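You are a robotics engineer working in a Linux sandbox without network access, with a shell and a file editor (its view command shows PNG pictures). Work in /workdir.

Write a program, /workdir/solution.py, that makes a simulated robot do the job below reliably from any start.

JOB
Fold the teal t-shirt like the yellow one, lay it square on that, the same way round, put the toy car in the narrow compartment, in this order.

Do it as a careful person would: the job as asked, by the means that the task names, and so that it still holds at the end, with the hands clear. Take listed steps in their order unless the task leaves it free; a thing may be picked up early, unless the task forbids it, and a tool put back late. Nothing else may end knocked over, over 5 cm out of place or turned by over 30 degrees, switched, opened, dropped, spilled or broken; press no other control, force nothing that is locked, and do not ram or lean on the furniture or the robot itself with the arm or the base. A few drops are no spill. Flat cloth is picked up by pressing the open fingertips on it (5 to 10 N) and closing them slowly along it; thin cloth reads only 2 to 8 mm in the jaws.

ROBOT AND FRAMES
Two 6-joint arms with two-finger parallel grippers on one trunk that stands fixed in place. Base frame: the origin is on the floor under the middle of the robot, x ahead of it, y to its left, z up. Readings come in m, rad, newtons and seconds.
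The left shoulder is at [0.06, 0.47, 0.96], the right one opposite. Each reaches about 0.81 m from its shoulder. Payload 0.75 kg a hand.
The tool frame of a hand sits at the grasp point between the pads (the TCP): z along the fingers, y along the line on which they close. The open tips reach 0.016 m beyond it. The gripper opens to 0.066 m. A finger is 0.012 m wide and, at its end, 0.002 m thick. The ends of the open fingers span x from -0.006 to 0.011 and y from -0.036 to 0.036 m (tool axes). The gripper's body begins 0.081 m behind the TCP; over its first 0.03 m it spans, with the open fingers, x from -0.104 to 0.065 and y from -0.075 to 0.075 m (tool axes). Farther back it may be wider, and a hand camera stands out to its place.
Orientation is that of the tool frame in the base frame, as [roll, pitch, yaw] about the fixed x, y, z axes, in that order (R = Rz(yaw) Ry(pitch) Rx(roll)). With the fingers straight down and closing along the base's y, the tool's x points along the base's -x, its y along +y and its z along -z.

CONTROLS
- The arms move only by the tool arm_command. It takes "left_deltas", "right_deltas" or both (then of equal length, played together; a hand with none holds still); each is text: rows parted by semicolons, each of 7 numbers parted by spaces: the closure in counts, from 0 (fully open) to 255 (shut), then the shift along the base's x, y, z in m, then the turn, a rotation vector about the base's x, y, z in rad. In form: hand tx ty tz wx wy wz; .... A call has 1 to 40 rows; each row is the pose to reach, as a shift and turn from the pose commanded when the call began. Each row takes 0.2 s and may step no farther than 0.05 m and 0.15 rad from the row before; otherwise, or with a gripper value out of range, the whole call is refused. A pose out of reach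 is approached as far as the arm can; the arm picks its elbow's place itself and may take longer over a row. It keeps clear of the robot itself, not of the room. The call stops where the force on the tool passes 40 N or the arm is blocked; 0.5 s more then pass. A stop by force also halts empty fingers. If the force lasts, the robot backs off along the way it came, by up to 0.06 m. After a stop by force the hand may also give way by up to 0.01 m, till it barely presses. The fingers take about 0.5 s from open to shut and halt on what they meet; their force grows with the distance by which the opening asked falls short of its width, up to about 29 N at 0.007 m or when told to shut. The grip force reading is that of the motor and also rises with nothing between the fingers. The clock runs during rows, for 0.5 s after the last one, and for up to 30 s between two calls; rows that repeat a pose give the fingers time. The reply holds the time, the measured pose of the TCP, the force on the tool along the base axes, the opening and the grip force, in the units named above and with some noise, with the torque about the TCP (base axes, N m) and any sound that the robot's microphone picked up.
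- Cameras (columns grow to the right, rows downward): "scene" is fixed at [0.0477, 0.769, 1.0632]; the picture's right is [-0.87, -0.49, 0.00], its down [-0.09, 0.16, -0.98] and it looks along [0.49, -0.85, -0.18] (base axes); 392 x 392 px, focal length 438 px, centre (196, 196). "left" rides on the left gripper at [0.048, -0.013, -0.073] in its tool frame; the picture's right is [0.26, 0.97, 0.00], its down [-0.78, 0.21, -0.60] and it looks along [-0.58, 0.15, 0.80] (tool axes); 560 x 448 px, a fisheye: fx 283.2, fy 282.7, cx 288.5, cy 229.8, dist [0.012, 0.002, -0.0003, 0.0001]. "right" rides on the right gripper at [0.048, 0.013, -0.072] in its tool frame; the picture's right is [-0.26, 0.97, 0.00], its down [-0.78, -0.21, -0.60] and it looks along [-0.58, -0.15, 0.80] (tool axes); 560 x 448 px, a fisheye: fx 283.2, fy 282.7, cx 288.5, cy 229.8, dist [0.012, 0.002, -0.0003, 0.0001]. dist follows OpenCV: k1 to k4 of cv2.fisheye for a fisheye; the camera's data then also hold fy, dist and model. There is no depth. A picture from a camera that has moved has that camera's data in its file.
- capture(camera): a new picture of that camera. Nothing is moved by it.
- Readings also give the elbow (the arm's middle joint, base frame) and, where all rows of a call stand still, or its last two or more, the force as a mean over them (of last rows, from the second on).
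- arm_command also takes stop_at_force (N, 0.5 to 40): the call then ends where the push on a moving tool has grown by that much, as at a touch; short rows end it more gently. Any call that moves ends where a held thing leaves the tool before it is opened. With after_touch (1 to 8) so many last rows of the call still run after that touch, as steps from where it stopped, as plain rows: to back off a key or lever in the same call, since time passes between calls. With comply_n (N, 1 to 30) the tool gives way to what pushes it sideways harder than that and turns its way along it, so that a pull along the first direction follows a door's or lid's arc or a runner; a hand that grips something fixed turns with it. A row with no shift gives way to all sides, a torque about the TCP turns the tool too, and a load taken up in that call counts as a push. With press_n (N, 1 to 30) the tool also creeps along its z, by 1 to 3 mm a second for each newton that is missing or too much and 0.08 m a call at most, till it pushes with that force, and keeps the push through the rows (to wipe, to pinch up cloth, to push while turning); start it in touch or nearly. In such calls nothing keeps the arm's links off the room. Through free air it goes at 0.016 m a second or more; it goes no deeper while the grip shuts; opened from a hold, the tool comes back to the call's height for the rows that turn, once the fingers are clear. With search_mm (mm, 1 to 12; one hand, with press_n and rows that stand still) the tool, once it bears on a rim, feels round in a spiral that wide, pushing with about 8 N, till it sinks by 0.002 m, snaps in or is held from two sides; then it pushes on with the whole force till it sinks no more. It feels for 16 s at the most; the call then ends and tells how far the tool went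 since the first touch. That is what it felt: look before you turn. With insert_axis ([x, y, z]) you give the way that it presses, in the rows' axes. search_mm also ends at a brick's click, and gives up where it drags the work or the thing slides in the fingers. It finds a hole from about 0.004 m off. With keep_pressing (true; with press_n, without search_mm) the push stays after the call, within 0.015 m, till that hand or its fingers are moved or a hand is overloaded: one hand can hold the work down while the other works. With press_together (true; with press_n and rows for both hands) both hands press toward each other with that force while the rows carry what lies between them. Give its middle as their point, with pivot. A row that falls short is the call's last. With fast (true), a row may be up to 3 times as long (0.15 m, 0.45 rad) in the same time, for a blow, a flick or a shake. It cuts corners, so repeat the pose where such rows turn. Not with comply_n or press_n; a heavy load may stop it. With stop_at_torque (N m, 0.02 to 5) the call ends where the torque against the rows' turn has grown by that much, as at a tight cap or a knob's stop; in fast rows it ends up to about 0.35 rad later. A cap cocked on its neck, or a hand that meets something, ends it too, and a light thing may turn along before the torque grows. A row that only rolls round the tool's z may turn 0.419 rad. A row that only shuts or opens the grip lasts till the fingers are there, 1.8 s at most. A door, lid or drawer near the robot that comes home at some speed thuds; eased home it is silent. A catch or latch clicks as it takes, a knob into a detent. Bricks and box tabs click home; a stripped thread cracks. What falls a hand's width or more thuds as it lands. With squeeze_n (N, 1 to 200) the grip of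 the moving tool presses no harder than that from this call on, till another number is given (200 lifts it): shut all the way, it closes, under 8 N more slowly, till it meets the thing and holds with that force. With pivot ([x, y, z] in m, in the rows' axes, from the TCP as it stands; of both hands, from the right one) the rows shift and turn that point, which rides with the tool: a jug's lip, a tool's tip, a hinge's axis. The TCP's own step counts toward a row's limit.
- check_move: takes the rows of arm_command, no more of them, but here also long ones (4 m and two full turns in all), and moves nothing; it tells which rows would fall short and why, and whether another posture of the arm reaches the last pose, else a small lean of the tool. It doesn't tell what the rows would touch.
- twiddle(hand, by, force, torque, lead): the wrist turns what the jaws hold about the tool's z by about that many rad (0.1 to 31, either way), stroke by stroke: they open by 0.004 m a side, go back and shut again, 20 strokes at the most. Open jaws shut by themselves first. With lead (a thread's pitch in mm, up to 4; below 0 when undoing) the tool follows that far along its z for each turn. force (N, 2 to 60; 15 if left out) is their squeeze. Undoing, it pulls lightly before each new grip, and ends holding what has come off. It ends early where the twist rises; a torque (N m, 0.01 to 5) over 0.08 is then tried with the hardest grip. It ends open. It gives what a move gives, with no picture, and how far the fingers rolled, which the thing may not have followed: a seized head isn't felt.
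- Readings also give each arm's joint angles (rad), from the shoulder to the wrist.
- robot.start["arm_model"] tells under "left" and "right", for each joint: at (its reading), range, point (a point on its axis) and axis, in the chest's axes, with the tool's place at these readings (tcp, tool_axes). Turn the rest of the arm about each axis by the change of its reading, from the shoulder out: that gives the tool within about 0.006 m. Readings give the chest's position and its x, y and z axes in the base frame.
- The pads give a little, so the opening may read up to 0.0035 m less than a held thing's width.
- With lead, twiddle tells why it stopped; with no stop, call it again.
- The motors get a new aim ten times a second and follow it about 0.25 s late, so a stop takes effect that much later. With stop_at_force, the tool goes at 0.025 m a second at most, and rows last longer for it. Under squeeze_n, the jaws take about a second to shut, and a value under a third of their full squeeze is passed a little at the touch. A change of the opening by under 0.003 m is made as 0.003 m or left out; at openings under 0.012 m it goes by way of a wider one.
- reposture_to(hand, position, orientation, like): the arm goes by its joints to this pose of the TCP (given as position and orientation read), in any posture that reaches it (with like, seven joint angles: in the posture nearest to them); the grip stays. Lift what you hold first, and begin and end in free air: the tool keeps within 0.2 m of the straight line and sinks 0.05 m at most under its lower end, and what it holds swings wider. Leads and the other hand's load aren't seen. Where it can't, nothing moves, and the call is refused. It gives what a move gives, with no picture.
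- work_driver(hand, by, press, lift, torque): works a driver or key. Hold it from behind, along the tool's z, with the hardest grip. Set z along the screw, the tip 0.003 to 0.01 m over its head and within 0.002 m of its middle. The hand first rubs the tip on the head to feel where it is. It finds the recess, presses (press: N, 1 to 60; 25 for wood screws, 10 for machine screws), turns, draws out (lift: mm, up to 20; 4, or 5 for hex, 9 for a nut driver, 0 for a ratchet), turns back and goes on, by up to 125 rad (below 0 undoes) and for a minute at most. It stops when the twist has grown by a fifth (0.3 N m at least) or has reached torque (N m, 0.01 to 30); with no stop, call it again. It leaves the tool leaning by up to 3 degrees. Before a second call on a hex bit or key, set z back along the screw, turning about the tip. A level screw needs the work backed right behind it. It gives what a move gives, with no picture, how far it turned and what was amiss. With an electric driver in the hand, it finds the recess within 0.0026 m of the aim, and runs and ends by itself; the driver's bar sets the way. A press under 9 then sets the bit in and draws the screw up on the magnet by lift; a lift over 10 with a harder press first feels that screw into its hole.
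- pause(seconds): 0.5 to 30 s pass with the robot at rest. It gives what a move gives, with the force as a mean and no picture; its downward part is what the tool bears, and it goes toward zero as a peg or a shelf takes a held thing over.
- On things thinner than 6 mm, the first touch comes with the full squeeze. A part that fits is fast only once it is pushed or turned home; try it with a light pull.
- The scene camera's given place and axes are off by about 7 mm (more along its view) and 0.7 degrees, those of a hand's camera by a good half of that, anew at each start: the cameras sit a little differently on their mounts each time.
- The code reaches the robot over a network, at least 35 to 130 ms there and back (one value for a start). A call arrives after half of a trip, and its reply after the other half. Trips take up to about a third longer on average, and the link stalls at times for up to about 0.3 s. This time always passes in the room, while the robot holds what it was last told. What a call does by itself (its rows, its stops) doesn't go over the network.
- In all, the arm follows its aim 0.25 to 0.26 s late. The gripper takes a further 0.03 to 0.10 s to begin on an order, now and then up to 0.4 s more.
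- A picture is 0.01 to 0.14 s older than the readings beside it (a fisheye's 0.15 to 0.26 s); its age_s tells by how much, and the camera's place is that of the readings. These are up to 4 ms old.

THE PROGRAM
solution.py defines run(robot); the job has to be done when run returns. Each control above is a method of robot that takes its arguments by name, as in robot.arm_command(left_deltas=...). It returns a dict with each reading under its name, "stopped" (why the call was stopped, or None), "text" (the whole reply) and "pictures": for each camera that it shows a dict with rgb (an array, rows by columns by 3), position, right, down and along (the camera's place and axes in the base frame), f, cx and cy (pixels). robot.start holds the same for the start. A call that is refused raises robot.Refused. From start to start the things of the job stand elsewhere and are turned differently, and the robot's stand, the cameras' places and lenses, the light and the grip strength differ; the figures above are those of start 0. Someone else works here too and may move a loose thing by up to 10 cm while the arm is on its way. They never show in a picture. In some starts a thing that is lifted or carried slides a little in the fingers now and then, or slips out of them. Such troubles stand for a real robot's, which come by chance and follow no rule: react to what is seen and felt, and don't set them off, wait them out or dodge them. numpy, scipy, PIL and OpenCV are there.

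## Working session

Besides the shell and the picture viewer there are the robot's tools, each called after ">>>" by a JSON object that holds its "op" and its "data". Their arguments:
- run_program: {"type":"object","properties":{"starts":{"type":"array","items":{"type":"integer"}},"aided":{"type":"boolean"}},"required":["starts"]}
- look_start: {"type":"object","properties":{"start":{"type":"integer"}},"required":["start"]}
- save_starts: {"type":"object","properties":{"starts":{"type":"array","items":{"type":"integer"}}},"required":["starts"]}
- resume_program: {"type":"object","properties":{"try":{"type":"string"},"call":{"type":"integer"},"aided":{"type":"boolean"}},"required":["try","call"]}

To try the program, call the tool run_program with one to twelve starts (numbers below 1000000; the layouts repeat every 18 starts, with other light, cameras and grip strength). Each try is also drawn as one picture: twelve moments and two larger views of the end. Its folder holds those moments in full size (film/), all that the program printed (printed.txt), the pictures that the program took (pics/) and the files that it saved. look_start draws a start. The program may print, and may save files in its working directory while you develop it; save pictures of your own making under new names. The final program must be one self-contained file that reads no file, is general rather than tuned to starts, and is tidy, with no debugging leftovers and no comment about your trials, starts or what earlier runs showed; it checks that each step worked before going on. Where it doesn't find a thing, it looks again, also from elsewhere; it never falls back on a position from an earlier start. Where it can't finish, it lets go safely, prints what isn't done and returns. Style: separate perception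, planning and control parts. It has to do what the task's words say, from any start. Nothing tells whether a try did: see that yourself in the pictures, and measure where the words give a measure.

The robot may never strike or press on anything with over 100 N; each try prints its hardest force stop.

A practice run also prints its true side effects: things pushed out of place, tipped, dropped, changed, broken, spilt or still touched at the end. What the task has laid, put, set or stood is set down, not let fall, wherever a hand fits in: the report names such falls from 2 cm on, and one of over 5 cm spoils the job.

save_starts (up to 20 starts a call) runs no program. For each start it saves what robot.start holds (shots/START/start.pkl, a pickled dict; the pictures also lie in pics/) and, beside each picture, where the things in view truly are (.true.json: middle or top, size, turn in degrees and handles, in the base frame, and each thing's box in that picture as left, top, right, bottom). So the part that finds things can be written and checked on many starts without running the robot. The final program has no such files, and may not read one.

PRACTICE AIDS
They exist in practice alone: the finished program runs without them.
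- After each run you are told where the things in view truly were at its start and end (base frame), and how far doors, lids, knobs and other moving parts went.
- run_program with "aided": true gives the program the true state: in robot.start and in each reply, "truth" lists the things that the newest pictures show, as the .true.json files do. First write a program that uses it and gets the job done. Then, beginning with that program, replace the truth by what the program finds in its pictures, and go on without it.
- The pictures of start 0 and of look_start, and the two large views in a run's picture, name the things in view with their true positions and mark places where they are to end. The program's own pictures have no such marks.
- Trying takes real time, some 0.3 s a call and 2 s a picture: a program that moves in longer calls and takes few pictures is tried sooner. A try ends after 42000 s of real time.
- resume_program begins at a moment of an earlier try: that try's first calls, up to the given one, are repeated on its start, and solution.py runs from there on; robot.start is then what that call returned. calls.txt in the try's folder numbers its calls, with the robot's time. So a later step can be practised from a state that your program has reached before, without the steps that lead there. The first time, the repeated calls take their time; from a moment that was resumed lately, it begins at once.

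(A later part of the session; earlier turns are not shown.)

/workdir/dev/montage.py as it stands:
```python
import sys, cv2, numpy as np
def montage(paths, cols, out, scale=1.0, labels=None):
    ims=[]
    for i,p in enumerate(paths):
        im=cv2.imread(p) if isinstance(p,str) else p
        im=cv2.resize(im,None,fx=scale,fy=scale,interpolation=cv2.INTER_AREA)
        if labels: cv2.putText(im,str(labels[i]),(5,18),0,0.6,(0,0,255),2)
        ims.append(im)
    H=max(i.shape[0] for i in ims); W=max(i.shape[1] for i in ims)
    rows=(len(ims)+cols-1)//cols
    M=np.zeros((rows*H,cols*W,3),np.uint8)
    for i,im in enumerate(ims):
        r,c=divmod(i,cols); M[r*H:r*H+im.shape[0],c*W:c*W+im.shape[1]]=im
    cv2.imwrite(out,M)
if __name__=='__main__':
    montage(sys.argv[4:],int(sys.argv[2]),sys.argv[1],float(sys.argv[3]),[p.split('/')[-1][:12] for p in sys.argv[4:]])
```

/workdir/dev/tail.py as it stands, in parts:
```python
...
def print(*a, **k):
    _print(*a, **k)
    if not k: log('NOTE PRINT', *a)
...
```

```bash
cd /workdir; ls dev; cat dev/build.sh; cat dev/b61.sh; cat dev/h.py; cat dev/ed.py
```

```text
__pycache__
b56.sh
b59.sh
b60.sh
b61.sh
b63.sh
b69.sh
ba.py
base.py
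benches.pkl
build.sh
chk.py
crop.py
dry.py
ed.py
exp1.py
fric.py
g.sh
h.py
last.sh
layouts.py
lies
lines.py
m0.png
m12.png
m6.png
montage.py
ms.png
mv.py
necks0.pkl
necks1.pkl
nk.pkl
ov.py
packets.py
packs.pkl
pairs
pick.py
queue.txt
raw.py
rs.pkl
runviews.py
show.py
sol.py
src055
src056
src059
src060
src061
src062
src071
src072
src073
src_old
steps.py
steps2.py
steps3.py
steps4.py
t.png
t1.png
t_b.py
t_ba.py
t_bias.py
t_cal.py
t_car.py
t_col.py
t_cr.py
t_end.py
t_hem.py
t_hm.py
t_kin.py
t_lies.py
t_lies2.py
t_lo.py
t_m.py
t_m2.py
t_mg.py
t_neck.py
t_neck2.py
t_neck3.py
t_nk.py
t_nk2.py
t_nk3.py
t_o.py
t_os.py
t_pack.py
t_pack2.py
t_pack3.py
t_pair.py
t_park.py
t_plan.py
t_r.py
t_r2.py
t_rs.py
t_rs2.py
t_sc.py
t_span.py
t_strip.py
t_tab.py
t_th.py
t_w.py
t_w2.py
t_x.py
t_y.py
t_z.py
tail.py
top.py
tv.py
u.png
v.sh
viz.py
#!/bin/bash
# build.sh            -> the clean program;  build.sh dev ['python lines'] -> with the harness
cd /workdir
python3 - "$@" <<'PY'
import glob,sys
s="\n\n".join(open(f).read() for f in sorted(glob.glob('/workdir/src/*.py')))
open('/workdir/dev/sol.py','w').write(s)
if len(sys.argv)>1: s+=open('/workdir/dev/tail.py').read()+"\n"+"\n".join(sys.argv[2:])+"\n"
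compile(s,'solution','exec')
if len(sys.argv)<2 or sys.argv[1]!='none': open('/workdir/solution.py','w').write(s)
PY
./build.sh dev "
OPTS['stop']=lambda name,hist: time.time()-_T0>(6000 if name=='spread' else 7000)
"
import sys,os,glob,pickle,time
sys.path.insert(0,'/workdir/dev')
for _f in sorted(glob.glob(os.environ.get('SRC','/workdir/src')+'/*.py')): exec(compile(open(_f).read(),_f,'exec'),globals())
np.set_printoptions(suppress=True,linewidth=200,precision=4)
from montage import montage
d=np.radians
MODEL=pickle.load(open('/workdir/shots/0/start.pkl','rb'))['arm_model']
T0=time.time(); STATES={}; SHOTS=[]
def log(*a):
    with open('log.txt','a') as f: print(*a,file=f)
def key(reply): return (round(reply['time_s'],1),)+tuple(np.round(reply['left_position'],2))+tuple(np.round(reply['right_position'],2))
def trace(b,paths):
    o=b.reply
    for h in paths:
        P=b.pose(h)
        log(f"  t={o['time_s']:.1f} ({time.time()-T0:.0f}s) {h} tip={P.tip.round(4)} e={((P.tip-b.aim[h].tip)*1000).round(1)} eR={np.degrees(rotvec(P.R@b.aim[h].R.T)).round(1)} w={b.width[h]} gf={b.grip_force[h]} F={o[h+'_wrist_force']}",(o['stopped'] or '')[:90], 'SHORT '+o['text'][o['text'].find('short')-60:][:200] if 'short' in o['text'] else '')
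    STATES[o['time_s']]=dict(sent=dict(b.sent),aim=dict(b.aim),lag=dict(b.lag),opening=dict(b.opening),read=dict(b.read))
    pickle.dump({t:{k:{h:tuple(v) if isinstance(v,tuple) else v for h,v in x.items()} for k,x in s.items()} for t,s in STATES.items()},open('states.pkl','wb'))
def startno(): return int(os.getcwd().split('start')[-1])
def body(robot,cal=True):
    b=Body(robot,robot.start.get('arm_model') or MODEL); s=startno()
    if cal:
        f=f'/workdir/cal/{s}.pkl'
        X=pickle.load(open(f if os.path.exists(f) else f'/workdir/runs/004_start{s}/cal.pkl','rb'))[0]
        for h in HANDS: b.arms[h].errors=X[h]; b.restart(h)
    t=robot.start['time_s']
    if t>0:
        for f in sorted(glob.glob(f'/workdir/runs/*_start{s}/states.pkl'))[::-1]:
            S=pickle.load(open(f,'rb')); ts=[x for x in S if x<=t+0.15]
            if ts and t-max(ts)<4 and all(dist(S[max(ts)]['read'][h][0],b.read[h].tip)<0.003 for h in HANDS):
                x=S[max(ts)]; b.lag=x['lag']; b.opening=x['opening']; b.sent={h:Pose(*x['sent'][h]) for h in HANDS}; b.aim={h:Pose(*x['aim'][h]) for h in HANDS}; log('state from',f,max(ts)); break
        for h in HANDS: b.holding[h]=b.opening[h]==SHUT and b.width[h]>0.001
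    return b
def shot(b,h,settle=True):
    if settle and h!='scene': b.take(b.robot.pause(seconds=0.5))
    o=b.robot.capture(camera=h); pic=o['pictures'][h]
    rec=dict(side=h,pic=pic,truth=o.get('truth'),read={k:tuple(v) for k,v in b.read.items()},w=dict(b.width),errors=b.arms[h].errors.copy() if h in HANDS else None)
    SHOTS.append(rec); pickle.dump(SHOTS,open('log.pkl','wb'))
    for t in o.get('truth') or []:
        if t['name'].startswith('teal'): log('  shot',len(SHOTS)-1,h,'truth',t.get('own_corners'),t.get('neck'),t.get('lies_open'),t.get('top_z'))
    return rec
def teal(rec):
    for t in rec['truth'] or []:
        if t['name'].startswith('teal'): return t
def fit(b,h,tip,yaw,free=True):
    a=b.arms[h]; tip=np.array(tip,float); best=None
    for lean in d(np.arange(0,50 if tip[2]<0.85 else 90,2.5)):
        P=Pose(tip,tool_axes(yaw,lean,a.bearing(tip) if free else yaw)); m=a.margin(P)
        if m>0.15: return P
        if best is None or m>best[0]: best=(m,P)
    log('LOW margin',h,tip,best[0]); return best[1]
def pinch(b,h,xy,yaw,opening=0.035,force=8,rows=6,lift=0.03,R=None,z=0):
    a=b.arms[h]
    if R is None:
        best=None
        for lean in d(np.arange(0,50,2.5)):
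            s=1 if np.cos(yaw-a.bearing(xy))>0 else -1
            R=tool_axes(yaw,s*lean); m=min(a.margin(Pose(above(xy,k),R)) for k in (-0.01,0.06))
            if best is None or m>best[0]: best=(m,R)
            if m>0.15: break
        R=best[1]
    b.travel(opening=opening,**{h:Pose(above(xy,0.07+z),R)})
    b.move(step=0.02,**{h:Pose(above(xy,0.022+z),R)})
    e=b.pose(h).tip-b.aim[h].tip; e[2]=0
    depth=force*a.radius(xy)**2/310
    b.move(step=0.008,**{h:Pose(above(xy,z-depth)-e,R)})
    b.set_opening([h],SHUT,rows)
    if lift: b.move(step=0.015,**{h:Pose(above(xy,lift+z),R)})
    b.holding[h]=b.width[h]>EMPTY_WIDTH
    log('PINCH',h,xy,b.width[h],b.grip_force[h]); return b.holding[h]
def cam_of(rec):
    c=Camera(rec['pic'])
    if rec['side'] in HANDS:
        a=Arm(MODEL[rec['side']],np.array([0,0,0.96])); a.errors=rec['errors']; r=Pose(*rec['read'][rec['side']]); t=a.true_pose(r); M=t.R@r.R.T
        c.p=t.tip+M@(c.p+c.R@a.errors[15:18]-r.tip); c.R=M@c.R@rot(a.errors[12:15])
    return c
def sync(b):
    for h,s in zip(HANDS,(1,-1)):
        P=Pose(np.array([0.36,0.3*s,1.08]),tool_axes(0))
        b.take(b.robot.reposture_to(hand=h,position=tcp(P).tolist(),orientation=Rotation.from_matrix(P.R).as_euler('xyz').tolist()))
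        b.sent[h]=P; b.aim[h]=b.pose(h)
def look(b,*pts,h='left',yaw=0):
    for p in pts:
        b.travel(opening=0.066,**{h:fit(b,h,p,d(yaw))}); r=shot(b,h)
    return r
PARK=Pose(np.array([0.3,-0.25,1.0]),tool_axes(d(30)))
def slide(b,h,p,q,yaw,turn,force=6,opening=0.066,z=0.003):
    a=b.arms[h]; p=np.array(p,float); q=np.array(q,float)
    b.travel(opening=opening,**{h:Pose(above(p,0.06),tool_axes(yaw))})
    dep=lambda x: z-force*a.radius(x)**2/310
    b.move(step=0.012,**{h:Pose(above(p,dep(p)),tool_axes(yaw))})
    b.move(step=0.02,turn=0.08,**{h:Pose(above(q,dep(q)),tool_axes(yaw+turn))})
    b.move(**{h:Pose(above(q,0.07),tool_axes(yaw+turn))})
def release(b,hands,opening=0.03,up=0.08):
    b.set_opening(hands,opening); b.move(**{h:Pose(b.aim[h].tip+UP*up,b.aim[h].R) for h in hands})
def pinch_R(b,h,xy,yaw):
    a=b.arms[h]; best=None
    for lean in d(np.arange(0,50,2.5)):
        s=1 if np.cos(yaw-a.bearing(xy))>0 else -1
        R=tool_axes(yaw,s*lean); m=min(a.margin(Pose(above(xy,k),R)) for k in (-0.01,0.06))
        if best is None or m>best[0]: best=(m,R)
        if m>0.15: break
    if best[0]<0.05: log('LOW pinch',h,xy,best[0])
    return best[1]
def pinch2(b,opening=0.03,force=7,rows=5,lift=0.02,**T):
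    """T: hand -> (xy,yaw) or (xy,R)"""
    R={h:pinch_R(b,h,*T[h]) if np.ndim(T[h][1])==0 else T[h][1] for h in T}; P=lambda z,e=None:{h:Pose(above(T[h][0],z[h] if isinstance(z,dict) else z)-(e[h] if e else 0),R[h]) for h in T}
    b.travel(opening=opening,**P(0.075)); b.move(step=0.02,**P(0.025))
    e={h:b.pose(h).tip-b.aim[h].tip for h in T}
    for h in T: e[h][:2]+=along(b.arms[h].bearing(T[h][0]))*0.02*max(b.arms[h].radius(T[h][0])-0.4,0)
    b.move(step=0.009,**P({h:0.002-force*b.arms[h].radius(T[h][0])**2/310 for h in T},e))
    b.set_opening(list(T),SHUT,rows)
    at={h:b.pose(h).tip for h in T}
    if lift: b.move(step=0.015,**P(lift))
    for h in T: b.holding[h]=b.width[h]>EMPTY_WIDTH; log('PINCH',h,T[h][0],'at',at[h],b.width[h],b.grip_force[h])
DEBUG={}
def view(b,h,settle=True):
    r=shot(b,h,settle); v=View(r['pic'],b.arms[h],b.read[h]); v.truth=r['truth']; return v
def view_of(r):
    a=Arm(MODEL[r['side']],np.array([0,0,0.96])); a.errors=r['errors']; return View(r['pic'],a,Pose(*r['read'][r['side']]))
SURVEY=[((0.36,0.30,1.12),0,0,0),((0.44,0.42,1.05),60,0,0),((0.42,0.38,1.0),20,25,-90),((0.40,0.25,1.0),-20,25,90),((0.34,0.2,0.92),-10,0,0),((0.42,0.26,1.10),-80,0,0),((0.56,0.25,1.08),-150,22,-25),((0.52,0.22,1.05),-30,15,-25)]
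class W: pass
def setup(robot):
    """body + world; surveys at time 0, else loads the world of an earlier run of this start"""
    s=startno(); f=f'/workdir/cal/{s}.pkl'; g=f'/workdir/cal/w{s}.pkl'; w=W()
    if robot.start['time_s']==0:
        b=body(robot,os.path.exists(g)); sync(b)
        if not os.path.exists(g):
            V=[]
            for p,yaw,lean,to in SURVEY:
                b.travel(**{h:Pose(np.array(p)*[1,k,1],tool_axes(d(yaw*k),d(lean),d(to*k))) for h,k in zip(HANDS,(1,-1))})
                V+=[view(b,'left'),view(b,'right',False)]
            sent=dict(b.sent); T=calibrate(V,[b.arms[h] for h in HANDS])
            for h in HANDS: b.aim[h]=b.pose(h)
            pile=find_pile(V); box=find_box(V,pile)
            X=dict(table=T,pile=pile,box=box,comp=find_compartment(V,box),car=find_car(V),lid=find_lid(V,box))
            pickle.dump(({h:b.arms[h].errors for h in HANDS},tuple(T)),open(f,'wb')); pickle.dump({k:v and tuple(v) for k,v in X.items()},open(g,'wb'))
            os.rename('log.pkl','survey.pkl'); SHOTS.clear()
    else: b=body(robot)
    for k,v in pickle.load(open(g,'rb')).items(): setattr(w,k,v and (Table if k=='table' else Block)(*v))
    c=w.box.corners(); w.x0=w.table.near; w.y0=max(-0.05,c[:,1].max()+0.04 if c[np.argmax(c[:,1]),0]<w.x0+0.38 else -1)
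    log('NOTE world',w.table,w.y0)
    return b,w
def runno(): return int(os.path.basename(os.getcwd())[:3])
def see(b,target,yaws=(-25,20),height=0.45,h='left'):
    V=[]
    for y in yaws:
        b.travel(opening=0.066,**{h:viewing(b.arms[h],np.array(target)+perp(along(0))*y*0.002,height,d(y))}); V.append(view(b,h))
    return V
def press_depth(b,h,xy,force): return force*b.arms[h].radius(xy)**2/310
def pinchp(b,opening=0.03,force=7,rows=5,lift=0.02,**P):
    """P: hand -> Pose on the cloth"""
    up=lambda z,e=None:{h:Pose(P[h].tip+UP*(z[h] if isinstance(z,dict) else z)-(e[h] if e else 0),P[h].R) for h in P}
    b.travel(opening=opening,**up(0.075)); b.move(step=0.02,**up(0.025))
    e={h:b.pose(h).tip-b.aim[h].tip for h in P}
    for h in P: e[h][:2]+=along(b.arms[h].bearing(P[h].tip))*0.02*max(b.arms[h].radius(P[h].tip)-0.4,0)
    b.move(step=0.009,**up({h:0.002-press_depth(b,h,P[h].tip,force) for h in P},e))
    b.set_opening(list(P),SHUT,rows)
    at={h:b.pose(h).tip for h in P}
    if lift: b.move(step=0.015,**up(lift))
    for h in P: b.holding[h]=b.width[h]>EMPTY_WIDTH; log('PINCH',h,P[h].tip,'at',at[h],b.width[h],b.grip_force[h])
    return all(b.holding[h] for h in P)
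def wait(b,s): b.take(b.robot.pause(seconds=s)); b.check_holds()
def mark(b,name): log('NOTE MARK',name,'t=',b.reply['time_s'],f'real {time.time()-T0:.0f}')
def sub(f,a,b,n=1):
    s=open(f).read(); assert s.count(a)>=1,(f,a); open(f,'w').write(s.replace(a,b) if n==0 else s.replace(a,b,n))
def between(f,a,b,new):
    s=open(f).read(); i=s.index(a); j=s.index(b,i) if b else len(s); open(f,'w').write(s[:i]+new+s[j:])
A,B1,B2,B3,C,D,E=('/workdir/src/'+n+'.py' for n in ('a_geometry','b1_calibration','b2_things','b3_shirt','c_planning','d_control','e_task')); T='/workdir/dev/tail.py'
```

View /workdir/runs/073_start209/film.png

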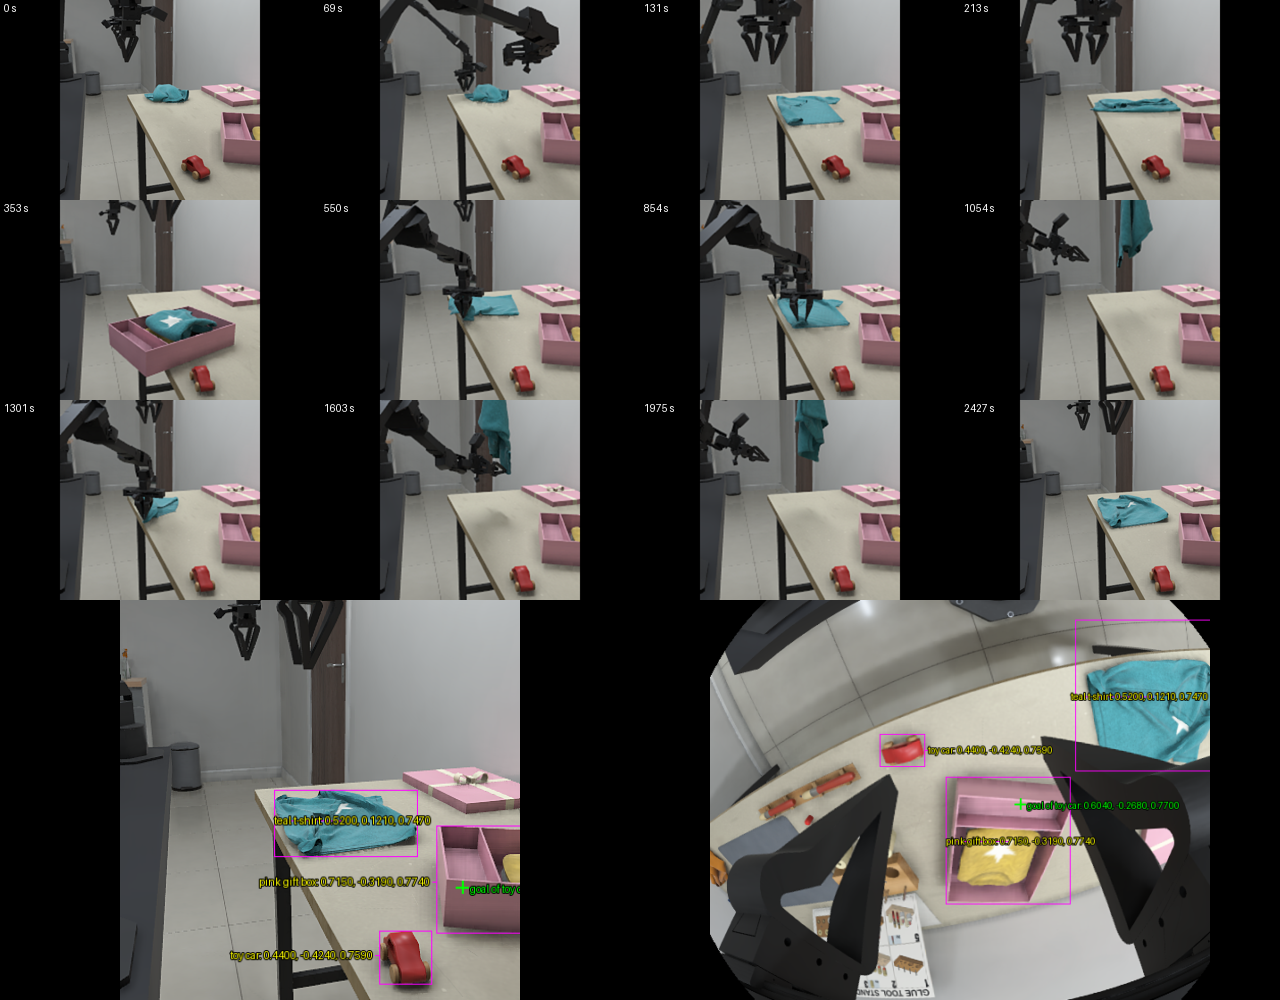

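```bash
cd /workdir; cat dev/tail.py; cat dev/montage.py; ls runs/073_start200/pics | tail -12; ls runs/073_start209/pics | grep png | head -60 | tr '\n' ' '
```

```text
# ===================================================================== DEV HARNESS (not part of the final program)
import os, glob, pickle, time, sys, traceback
np.set_printoptions(suppress=True, linewidth=200, precision=4)
_T0 = time.time(); _SHOTS = []; _SNAPS = []; _JOB = [None]
OPTS = dict(scene=False, stop=None, first=None)
def log(*a):
    with open('log.txt', 'a') as f: print(*a, file=f)
def note(*a): log('NOTE', *a)
_print = print
def print(*a, **k):
    _print(*a, **k)
    if not k: log('NOTE PRINT', *a)
def freeze(x):
    if isinstance(x, tuple) and hasattr(x, '_fields'): return ('NT', type(x).__name__, [freeze(v) for v in x])
    if isinstance(x, (Room, Plan)): return ('OB', type(x).__name__, freeze(vars(x)))
    if isinstance(x, dict): return {k: freeze(v) for k, v in x.items()}
    if isinstance(x, list): return [freeze(v) for v in x]
    return x
def thaw(x):
    if isinstance(x, tuple) and len(x) == 3 and isinstance(x[0], str) and x[0] == 'NT': return globals()[x[1]](*[thaw(v) for v in x[2]])
    if isinstance(x, tuple) and len(x) == 3 and isinstance(x[0], str) and x[0] == 'OB':
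        o = object.__new__(globals()[x[1]]); vars(o).update(thaw(x[2])); return o
    if isinstance(x, dict): return {k: thaw(v) for k, v in x.items()}
    if isinstance(x, list): return [thaw(v) for v in x]
    return x
class Proxy:
    def __init__(s, robot):
        s.r = robot; s.Refused = robot.Refused; s.start = dict(robot.start); s.n = 0; s.t = s.start['time_s']
        if 'arm_model' not in s.start:
            first = pickle.load(open('/workdir/shots/0/start.pkl', 'rb'))
            s.start['arm_model'] = first['arm_model']; s.start.setdefault('chest position', first['chest position'])
    def shot(s, camera, o):
        b = _JOB[0].hands
        _SHOTS.append(dict(side=camera, pic=o['pictures'][camera], truth=o.get('truth'), read={k: tuple(v) for k, v in b.read.items()}, w=dict(b.width),
                           errors=b.arms[camera].errors.copy() if camera in HANDS else None, t=s.t))
        T = [t for t in o.get('truth') or [] if t['name'].startswith('teal')]
        log(f'  shot {len(_SHOTS)-1} {camera}', *([T[0].get(k) for k in ('own_corners', 'neck', 'top_z')] if T else []))
    def scene(s):
        s.n += 1; s.shot('scene', s.r.capture(camera='scene'))
    def __getattr__(s, name):
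        def call(**k):
            o = getattr(s.r, name)(**k); s.n += 1; s.t = o.get('time_s', s.t); s.last = o
            if name == 'capture': s.shot(k['camera'], o)
            return o
        return call
def _flush(): pickle.dump(_SHOTS, open('log.pkl', 'wb'))
_play = Body.play
def _logged_play(b, paths, openings=None):
    try: _play(b, paths, openings)
    finally:
        o = getattr(b.robot, 'last', None)
        for h in paths if o and 'text' in o else ():
            P = b.pose(h)
            log(f"  #{b.robot.n} t={b.robot.t:.1f} ({time.time()-_T0:.0f}s) {sys._getframe(2).f_code.co_name.replace("_filmed_move","move")} {h} tip={P.tip.round(4)} e={((P.tip-b.aim[h].tip)*1000).round(1)} eR={np.degrees(rotvec(P.R@b.aim[h].R.T)).round(1)} w={b.width[h]} m={min(b.arms[h].margin(p) for p in paths[h]):.2f} F={o.get(h+'_wrist_force')}")
Body.play = _logged_play
_early = early_end
def early_end(reply):
    r = _early(reply)
    if r: note('STOP', reply['time_s'], r[:160])
    return r
def _noting(name, show):
    f = globals()[name]
    def g(*a, **k):
        r = f(*a, **k)
        try: note(name, show(r, *a))
        except Exception as e: note(name, 'show failed', e)
        return r
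    globals()[name] = g
def _blk(b): return b and f'c={b.centre.round(3)} yaw={np.degrees(b.yaw):.0f} size={np.round(b.size,3)}'
_noting('find_shirt', lambda r, v, *a: r and f'n={len(v)} shot={len(_SHOTS)-1} {_blk(r.block(0.0))} star={r.star} whole={r.whole}')
_noting('fit_pattern', lambda r, *a: f'{r.origin.round(3)} {np.degrees(r.angle):.0f} fit={r.fit:.2f}')
_noting('folded_edge', lambda r, *a: (r * 1000).round().astype(int))
_noting('hanging_ends', lambda r, v, h: (np.round(r, 3).tolist(), h.round(3)))
_noting('corner_to_lift', lambda r, *a: r and (r.place.round(3), round(np.degrees(r.sharpness))))
for _n in ('find_pile', 'find_box', 'find_car', 'find_compartment', 'box_for_laying', 'parking_place', 'handover_place'): _noting(_n, lambda r, *a: _blk(r))
_noting('packet_fault', lambda r, s, p, *a: f'{r} size={p.size.round(3)} star={p.local(s.star).round(3)} out={sticking_out(s,p):.3f} creases={creased_area(s,p)*1e6:.0f}')
_noting('calibrate', lambda r, *a: np.round(r, 4)); 
_set_opening = Body.set_opening
def _logged_set(b, hands, opening, rows=1):
    _set_opening(b, hands, opening, rows)
    if opening == SHUT: note('SHUT', {h: (b.width[h], b.pose(h).tip.round(3).tolist()) for h in hands})
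Body.set_opening = _logged_set
_scoop = Hands.scoop
def _logged_scoop(b, *a, **k):
    try: return _scoop(b, *a, **k)
    finally: note('SCOOP', {h: (b.width[h], b.pose(h).tip.round(3).tolist()) for h in HANDS})
Hands.scoop = _logged_scoop
class Halt(Exception): pass
def _staged(name):
    f = getattr(Job, name)
    def g(job):
        b = job.hands; _flush()
        state = dict(step=name, t=b.robot.t, job=freeze({k: v for k, v in vars(job).items() if k not in ('robot', 'hands', 'arms')}),
                     hands=freeze({k: v for k, v in vars(b).items() if k not in ('robot', 'arms')}), errors={h: b.arms[h].errors for h in HANDS},
                     model=b.robot.start['arm_model'], chest=b.robot.start['chest position'])
        _SNAPS.append(state); pickle.dump(_SNAPS, open('snaps.pkl', 'wb'))
        note(f'STEP {name} after call {b.robot.n} t={b.robot.t:.1f} real={time.time()-_T0:.0f}')
        if OPTS['stop'] and OPTS['stop'](name, [s['step'] for s in _SNAPS]): raise Halt()
        return f(job)
    g.__name__ = name; setattr(Job, name, g)
STEPS = [n for n in ('survey', 'spread', 'fetch', 'fold_side', 'fold_across', 'lay_on_pile', 'check_pile', 'put_box_back', 'stow_car', 'tidy_up') if hasattr(Job, n)]
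def run(robot):
    global _T0; _T0 = time.time()
    for n in STEPS: _staged(n)
    note('CLOCK', time.strftime('%H:%M:%S'), os.cpu_count())
    robot = Proxy(robot); s = os.getcwd().split('start')[-1]; snap = None
    if robot.t > 0:
        for f in sorted(glob.glob(f'/workdir/runs/*_start{s}/snaps.pkl'))[::-1]:
            for x in pickle.load(open(f, 'rb')):
                if snap is None and abs(x['t'] - robot.t) < 0.6 and all(dist(x['hands']['read'][h][2][0], robot.start[h + '_position']) < 0.02 for h in HANDS):
                    snap = x; note('resumed from', f, x['step'], x['t']); robot.start['arm_model'] = x['model']; robot.start['chest position'] = x['chest']
    job = _JOB[0] = Job(robot); step = 'survey'
    if snap:
        vars(job).update(thaw(snap['job'])); vars(job.hands).update(thaw(snap['hands'])); step = snap['step']
        for h in HANDS: job.arms[h].errors = snap['errors'][h]
    try:
        if OPTS.get('mid'): return OPTS['mid'](_restore(job, s))
        step = OPTS['first'] or step
        if step != 'tidy_up': job.work(getattr(job, step))
        job.work(job.tidy_up, 4)
        print('undone', job.undone)
    except Halt: print('halted')
    except Exception: print(traceback.format_exc()[-1500:])
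    finally: _flush()
_move = Body.move
def _filmed_move(b, step=0.028, turn=0.1, opening=None, **ways):
    caller = sys._getframe(1).f_code.co_name
    cuts = OPTS['scene'] and len(ways) == 2 and OPTS['scene'].get(caller)
    if not cuts: return _move(b, step, turn, opening, **ways)
    for lo, hi in zip([0] + cuts, cuts + [99]):
        _move(b, step, turn, opening, **{h: w[lo:hi] for h, w in ways.items()}); b.robot.scene()
Body.move = _filmed_move

def _restore(job, s):
    """Rebuild the state in the middle of a step from an earlier log."""
    b = job.hands; t = b.robot.t
    for f in sorted(glob.glob(f'/workdir/runs/*_start{s}/log.txt'))[::-1]:
        L = [m for m in (re.match(r'\s+#(\d+) t=(\S+) \S+ \S+ (left|right) tip=\[(.*?)\] e=\[(.*?)\] eR=\[(.*?)\] w=(\S+)', l) for l in open(f)) if m]
        if not any(abs(float(m[2]) - t) < 0.3 for m in L) or not os.path.exists(f.replace('log.txt', 'snaps.pkl')): continue
        snaps = pickle.load(open(f.replace('log.txt', 'snaps.pkl'), 'rb')); snap = [x for x in snaps if x['t'] <= t][-1:]
        if not snap: continue
        snap = snap[0]; later = [x for x in snaps if x['t'] > t][:1] or [snap]
        b.arms.update({h: Arm(snap['model'][h], np.array(snap['chest'])) for h in HANDS})
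        vars(job).update(thaw(later[0]['job']))
        for h in HANDS: b.arms[h].errors = snap['errors'][h]
        last = {h: [m for m in L if m[3] == h and float(m[2]) < t + 0.3][-1] for h in HANDS}
        if any(dist(np.array(last[h][4].split(), float), b.pose(h).tip) > 0.004 for h in HANDS): continue
        for h, m in last.items():
            P = b.pose(h); e, eR = (np.array(m[k].split(), float) for k in (5, 6))
            b.aim[h] = Pose(P.tip - e / 1000, Rotation.from_rotvec(-rad(eR)).as_matrix() @ P.R)
            b.lag[h] = np.zeros(6); b.sent[h] = b.commands(h, [b.aim[h]])[0][0]
            b.holding[h] = float(m[7]) < 0.015; b.opening[h] = SHUT if b.holding[h] else float(m[7])
        b.adrift = False; note('restored from', f, t); return job
    raise RuntimeError('no log')
def _variant():
    q = open('/workdir/dev/queue.txt').read().split(); open('/workdir/dev/queue.txt', 'w').write(' '.join(q[1:])); note('VARIANT', q[0]); return q[0]

_noting('free_approach', lambda r, *a: round(np.degrees(r)))
_noting('open_sleeves', lambda r, *a: [c.place.round(3) for c in r])
_DROP = dict(armed=None, done=False)
def practise_drop(plan, hands, leg):
    """Open a hand part-way through a planned move, once, to get a crumpled shirt to practise on."""
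    f = globals()[plan]
    def g(*a, **k):
        if not _DROP['done']: _DROP['armed'] = (hands, leg)
        return f(*a, **k)
    globals()[plan] = g
    inner = Body.move
    def _filmed_move(b, step=0.028, turn=0.1, opening=None, **ways):
        if not _DROP['armed']: return inner(b, step, turn, opening, **ways)
        _DROP.update(armed=None, done=True)
        inner(b, step, turn, opening, **{h: w[:leg] for h, w in ways.items()})
        b.set_opening(hands, 0.03); note('DROP', plan, hands, leg)
        b.move(**{h: backed(b.aim[h], 0.03 * (b.arms[h].margin(backed(b.aim[h], 0.03)) > 0.05)) for h in hands})
        raise Failure('a hand was opened for practice')
    Body.move = _filmed_move
def halt_at_side_fold():
    f = globals()['sleeve_pinch']
    def g(*a, **k):
        if _DROP['done']: raise Halt()
        return f(*a, **k)
    globals()['sleeve_pinch'] = g
START = int(os.getcwd().split('start')[-1]) if 'start' in os.getcwd() else -1
import sys, cv2, numpy as np
def montage(paths, cols, out, scale=1.0, labels=None):
    ims=[]
    for i,p in enumerate(paths):
        im=cv2.imread(p) if isinstance(p,str) else p
        im=cv2.resize(im,None,fx=scale,fy=scale,interpolation=cv2.INTER_AREA)
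        if labels: cv2.putText(im,str(labels[i]),(5,18),0,0.6,(0,0,255),2)
        ims.append(im)
    H=max(i.shape[0] for i in ims); W=max(i.shape[1] for i in ims)
    rows=(len(ims)+cols-1)//cols
    M=np.zeros((rows*H,cols*W,3),np.uint8)
    for i,im in enumerate(ims):
        r,c=divmod(i,cols); M[r*H:r*H+im.shape[0],c*W:c*W+im.shape[1]]=im
    cv2.imwrite(out,M)
if __name__=='__main__':
    montage(sys.argv[4:],int(sys.argv[2]),sys.argv[1],float(sys.argv[3]),[p.split('/')[-1][:12] for p in sys.argv[4:]])
245_right.json
245_right.png
248_right.json
248_right.png
251_right.json
251_right.png
262_right.json
262_right.png
265_right.json
265_right.png
268_right.json
268_right.png
000_left.png 000_right.png 000_scene.png 005_left.png 006_right.png 010_left.png 011_right.png 014_left.png 015_right.png 019_left.png 020_right.png 024_left.png 025_right.png 029_left.png 030_right.png 033_left.png 034_right.png 038_left.png 039_right.png 044_left.png 048_left.png 057_right.png 061_right.png 071_left.png 087_left.png 090_left.png 1014_left.png 1017_left.png 1025_right.png 1028_right.png 1032_right.png 1035_right.png 1040_right.png 1043_right.png 1051_left.png 1054_left.png 1067_left.png 106_left.png 1070_left.png 1078_right.png 1081_right.png 1085_right.png 1088_right.png 1096_left.png 1099_left.png 110_left.png 1115_left.png 1118_left.png 1125_right.png 1129_right.png 1133_right.png 1136_right.png 1141_right.png 1144_right.png 1149_right.png 1152_right.png 1160_left.png 1163_left.png 1176_left.png 1179_left.png 
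```

```bash
cd /workdir/dev; cat > t_pics.py <<'E'
import sys,glob,os,re
from montage import montage
run,lo,hi=sys.argv[1],int(sys.argv[2]),int(sys.argv[3]); side=sys.argv[4] if len(sys.argv)>4 else ''
fs=sorted(glob.glob(f'/workdir/runs/{run}/pics/*{side}.png'),key=lambda f:int(os.path.basename(f).split('_')[0]))
fs=[f for f in fs if lo<=int(os.path.basename(f).split('_')[0])<=hi]
cols=int(os.environ.get('COLS',5))
print(len(fs))
montage(fs,cols,'t.png',1590/cols/560,[os.path.basename(f)[:-4] for f in fs])
E
python3 t_pics.py 073_start209 100 300
```

```text
35
```

View /workdir/dev/t.png

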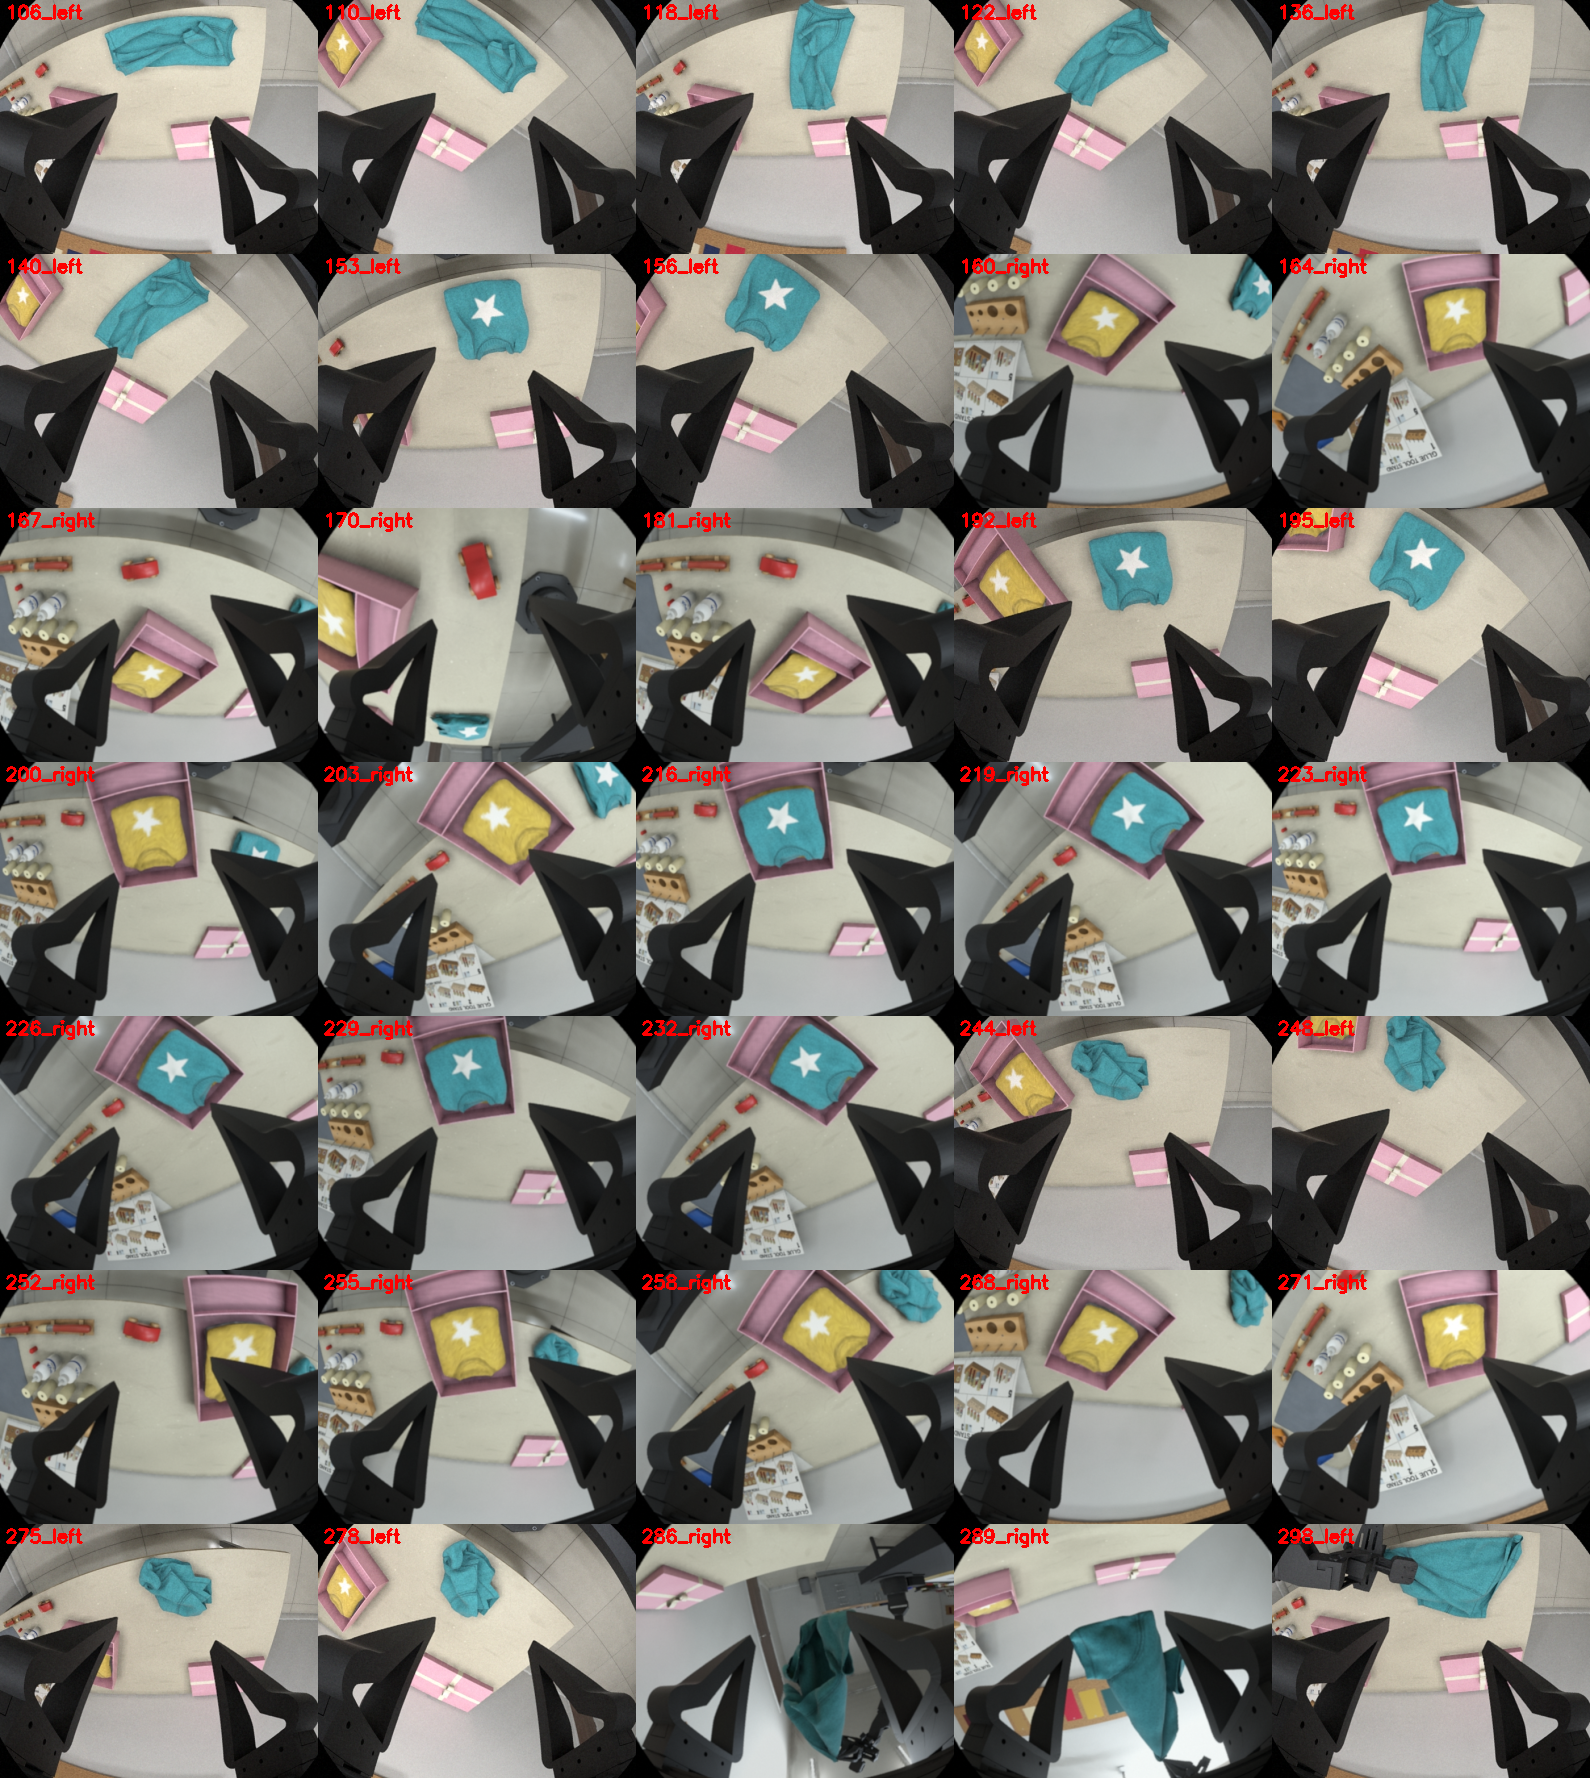

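```bash
cd /workdir/dev; cat runviews.py; cat ../runs/073_start209/pics/216_right.json; cat ../src/b1_calibration.py
```

```text
"""views of a run's shots, calibrated as they were in the run"""
from t_col import *
import tv
def runviews(run,ids):
    p=tv.runpath(run); S=pickle.load(open(p+'/log.pkl','rb')); snap=pickle.load(open(p+'/snaps.pkl','rb'))[-1]
    arms={h:Arm(snap['model'][h],np.array(snap['chest'])) for h in HANDS}
    for h in HANDS: arms[h].errors=snap['errors'][h]
    return arms,[View(S[i]['pic'],arms[S[i]['side']],Pose(*S[i]['read'][S[i]['side']])) for i in ids],S
{"position": [0.3714, -0.179, 1.1599], "right": [-0.2059, 0.9763, -0.0667], "down": [0.7701, 0.2037, 0.6046], "along": [0.6037, 0.0732, -0.7937], "f": 283.2, "cx": 288.5, "cy": 229.8, "fy": 282.7, "dist": [0.012, 0.002, -0.0003, 0.0001], "model": "fisheye", "age_s": 0.189}# =====================================================================================
# Perception: pictures and calibration
# =====================================================================================

Table = namedtuple("Table", "near far left")


class View(Camera):
    """A picture of a hand's camera, placed where the arm's errors say that it truly was."""

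    def __init__(self, picture, arm, read):
        super().__init__(picture)
        self.arm, self.read_p, self.read_R = arm, self.p, self.R
        q = arm.inverse(read)
        self.joints, self.load = arm.frames(q)[:2], arm.gravity_torque(q)
        self.place()
        smooth = cv2.GaussianBlur(self.rgb.astype(np.float32), (0, 0), 0.8) + 4
        bright = smooth.mean(2) > 0.6 * np.percentile(smooth.mean(2), 85)
        tint = np.log(smooth / smooth.mean(2, keepdims=True))
        plain = bright & (np.linalg.norm(tint - np.median(tint[bright], 0), axis=2) < 0.12)
        self.colour = smooth / np.median(smooth[plain if plain.any() else bright], 0)
        light = self.colour.max(2)
        black = cv2.morphologyEx((light < 0.3).astype(np.uint8), cv2.MORPH_OPEN, disc(2))
        dim = cv2.morphologyEx(((light < 0.52) & (self.colour.min(2) > 0.75 * light)).astype(np.uint8),
                               cv2.MORPH_OPEN, disc(1))
        self.hidden = cv2.dilate(ndimage.binary_propagation(black, mask=black | dim).astype(np.uint8), disc(4)) > 0

    def place(self):
        errors, R, t = self.arm.errors, np.eye(3), np.zeros(3)
        for point, axis, angle in zip(*self.joints, errors[:6] + errors[6:12] * self.load):
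            turn = rot(axis * angle)
            t, R = R @ (point - turn @ point) + t, R @ turn
        self.p = R @ (self.read_p + self.read_R @ errors[15:]) + t
        self.R = R @ self.read_R @ rot(errors[12:15])


def disc(radius):
    return cv2.getStructuringElement(cv2.MORPH_ELLIPSE, (2 * radius + 1,) * 2)


def spread(items, count):
    """At most `count` of the items, taken evenly."""
    return items[np.linspace(0, len(items) - 1, min(len(items), count)).astype(int)]


def sample(image, pixels):
    """The image's values at these (column, row) places; zero outside of it."""
    pixels = np.asarray(pixels, np.float32) - 0.5
    flat = pixels.ndim == 2
    values = cv2.remap(image.astype(np.float32), pixels[None] if flat else pixels, None, cv2.INTER_LINEAR)
    return values[0] if flat else values


def edge_points(view):
    """The picture's edges to a fraction of a pixel, strongest first, and the way across each."""
    shade = np.log(cv2.GaussianBlur(view.colour, (0, 0), 0.9) + 0.05)
    dx, dy = (cv2.Sobel(shade, cv2.CV_32F, *order) / 8 for order in ((1, 0), (0, 1)))
    channel = np.argmax(dx * dx + dy * dy, 2)[..., None]
    dx, dy = (np.take_along_axis(g, channel, 2)[..., 0] for g in (dx, dy))
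    strength = np.hypot(dx, dy)
    edges = cv2.Canny((dx * 1e4).astype(np.int16), (dy * 1e4).astype(np.int16), 70, 130, L2gradient=True)
    edges[view.hidden] = edges[:4] = edges[-4:] = edges[:, :4] = edges[:, -4:] = 0
    rows, columns = np.nonzero(edges)
    peak = strength[rows, columns]
    across = np.c_[dx[rows, columns], dy[rows, columns]] / peak[:, None]
    pixels = np.c_[columns, rows] + 0.5
    before, after = sample(strength, pixels - across), sample(strength, pixels + across)
    pixels += across * np.clip((before - after) / (2 * (before - 2 * peak + after) - 1e-9), -0.7, 0.7)[:, None]
    order = np.argsort(-peak)
    return pixels[order], across[order]


def straight_edges(view):
    """Eight rays along each long straight edge of the room, in the camera's axes."""
    pixels, across = edge_points(view)
    tint = sample(view.colour, pixels)
    plain = np.abs(np.log(tint[:, 0] / tint[:, 1])) < 0.13
    pixels, across = pixels[plain], across[plain]
    rays = view.own_rays(pixels)
    normals = np.cross(rays, view.own_rays(pixels + across[:, ::-1] * [-1, 1]))
    normals /= np.linalg.norm(normals, axis=1, keepdims=True)
    free, lines = np.ones(len(rays), bool), []
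    for seed in range(len(rays)):
        if not free[seed]:
            continue
        members = np.nonzero(free & (normals @ normals[seed] > 0.985) & (rays @ rays[seed] > np.cos(0.08))
                             & (np.abs(rays @ normals[seed]) < 0.007))[0]
        for _ in range(6):
            if len(members) < 12:
                break
            plane = np.linalg.svd(rays[members], full_matrices=False)[2][2]
            plane *= np.sign(plane @ normals[seed])
            members = np.nonzero(free & (normals @ plane > 0.97) & (np.abs(rays @ plane) < 0.003))[0]
            run = rays[members] @ np.cross(plane, rays[seed])
            members, run = members[np.argsort(run)], np.sort(run)
            piece = np.cumsum(np.diff(run, prepend=run[:1]) > 0.04)
            members = members[piece == piece[np.argmin(np.abs(run))]] if len(members) else members
        free[members] = free[seed] = False
        if len(members) >= 45:
            lines.append(np.array([unit(rays[part].mean(0)) for part in np.array_split(members, 8)]))
    return lines


def shared_features(views):
    """For each pair of views, the rays to the features that both show."""
    sift, found = cv2.SIFT_create(contrastThreshold=0.006, edgeThreshold=7), []
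    for view in views:
        clear = cv2.erode((~view.hidden).astype(np.uint8), disc(3))
        points, codes = sift.detectAndCompute(cv2.cvtColor(view.rgb, cv2.COLOR_RGB2GRAY), clear)
        if len(points) > 5:
            rays = view.own_rays(np.array([p.pt for p in points]) + 0.25)
            found.append((view, rays, np.sqrt(codes / codes.sum(1, keepdims=True))))
    pairs = []
    for (a, rays_a, codes_a), (b, rays_b, codes_b) in itertools.combinations(found, 2):
        likeness = codes_a @ codes_b.T
        best, unlike = likeness.argmax(1), np.sqrt(np.maximum(1 - np.sort(likeness, 1)[:, -2:], 0))
        good = (unlike[:, 1] < 0.78 * unlike[:, 0]) & (likeness.argmax(0)[best] == np.arange(len(best)))
        good &= np.abs(ray_gaps(a, rays_a, b, rays_b[best])) < 0.1
        if good.sum() >= 6 and dist(a.p, b.p) > 0.04:
            kept = spread(np.nonzero(good)[0], 12)
            pairs.append((a, rays_a[kept], b, rays_b[best[kept]]))
    return pairs


def ray_gaps(a, rays_a, b, rays_b):
    """The angles by which rays of two views miss each other."""
    base, rays_a, rays_b = unit(b.p - a.p), rays_a @ a.R.T, rays_b @ b.R.T
    side_a, side_b = np.cross(base, rays_a), np.cross(base, rays_b)
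    return (side_a * rays_b).sum(1) / np.sqrt((side_a ** 2 + side_b ** 2).sum(1) + 1e-9)


def line_misfit(view, rays, axis, point=None):
    """The angles between an edge's rays and a line along that axis (through that point)."""
    rays = rays @ view.R.T
    return rays @ unit(np.cross(rays.mean(0) if point is None else point - view.p, np.eye(3)[axis]))


def table_edge(lines, axis, low, high, tolerance):
    """The place across `axis` where most edges agree at the table's height, and these edges."""
    seen = []
    for view, rays in lines:
        ways = rays @ view.R.T
        if ways[:, 2].max() < -0.2:
            places = view.p + ways * ((TABLE_Z - view.p[2]) / ways[:, 2])[:, None]
            place, length = places[:, 1 - axis].mean(), np.ptp(places[:, axis])
            if low < place < high and length > 0.08 and np.ptp(places[:, 1 - axis]) < 6 * tolerance * length:
                seen.append((place, dist(ways[0], ways[-1]), view, rays))
    if not seen:
        return 0.0, []
    places, weights = np.array([s[:2] for s in seen]).T
    middle = places[np.argmax(np.exp(-((places[:, None] - places) / tolerance) ** 2) @ weights)]
    return middle, [s[2:] for s in seen if abs(s[0] - middle) < 1.5 * tolerance]


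ERROR_SPREAD = np.r_[0.02, 0.02, 0.02, 0.05, 0.05, 0.08, 1e-4, 0.003, 0.003, 0.02, 0.02, 1e-4,
                     [0.007] * 3, [0.004] * 3]
EDGE_RANGES = ((1, 0.1, 0.5), (1, 0.82, 1.2), (0, 0.25, 0.75))     # the table's near, far and left edges


def softened(errors):
    """Residuals whose squares grow only slowly beyond one, so that outliers count for little."""
    return np.sign(errors) * np.sqrt(np.log1p(errors ** 2))


def calibrate(views, arms):
    """Find the arms' errors from the room's square edges and from features; gives the table."""
    lines = [(view, rays) for view in views for rays in straight_edges(view)]
    pairs = shared_features(views)
    usual = [Pose(above((0.44, arm.shoulder[1] / 2), 0.1), FINGERS_DOWN) for arm in arms]

    def apply(x):
        for arm, errors in zip(arms, x[:36].reshape(2, 18)):
            arm.errors = errors * ERROR_SPREAD
        for view in views:
            view.place()

    def residuals(x, scale, square, edges):
        apply(x)
        angles = [ray_gaps(*pair) for pair in pairs] + [line_misfit(*line) for line in square]
        for (axis, _, _), (_, members), place in zip(EDGE_RANGES, edges, x[36:] / 100):
            angles += 3 * [line_misfit(*line, axis, above((place, place), 0)) for line in members]
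        tips = [(arm.true_pose(pose).tip - pose.tip) / 0.0015 for arm, pose in zip(arms, usual)]
        return np.concatenate([0.3 * softened(np.concatenate(angles + [[]]) / scale), *tips, x[:36]])

    x = np.zeros(39)
    for scale, tolerance in ((0.02, 0.0), (0.006, 0.02), (0.003, 0.012), (0.0015, 0.006)):
        edges = [table_edge(lines, *limits, tolerance) for limits in EDGE_RANGES]
        x[36:] = [100 * place for place, _ in edges]
        square = [(view, rays, axis) for view, rays in lines for axis in range(3)
                  if np.abs(line_misfit(view, rays, axis)).max() < 4 * scale * dist(rays[0], rays[-1])]
        x = least_squares(residuals, x, args=(scale, square, edges), max_nfev=6).x
        apply(x)
    if not all(members for _, members in edges):
        raise Failure("the table's edges are not seen")
    return Table(*x[36:] / 100)
```

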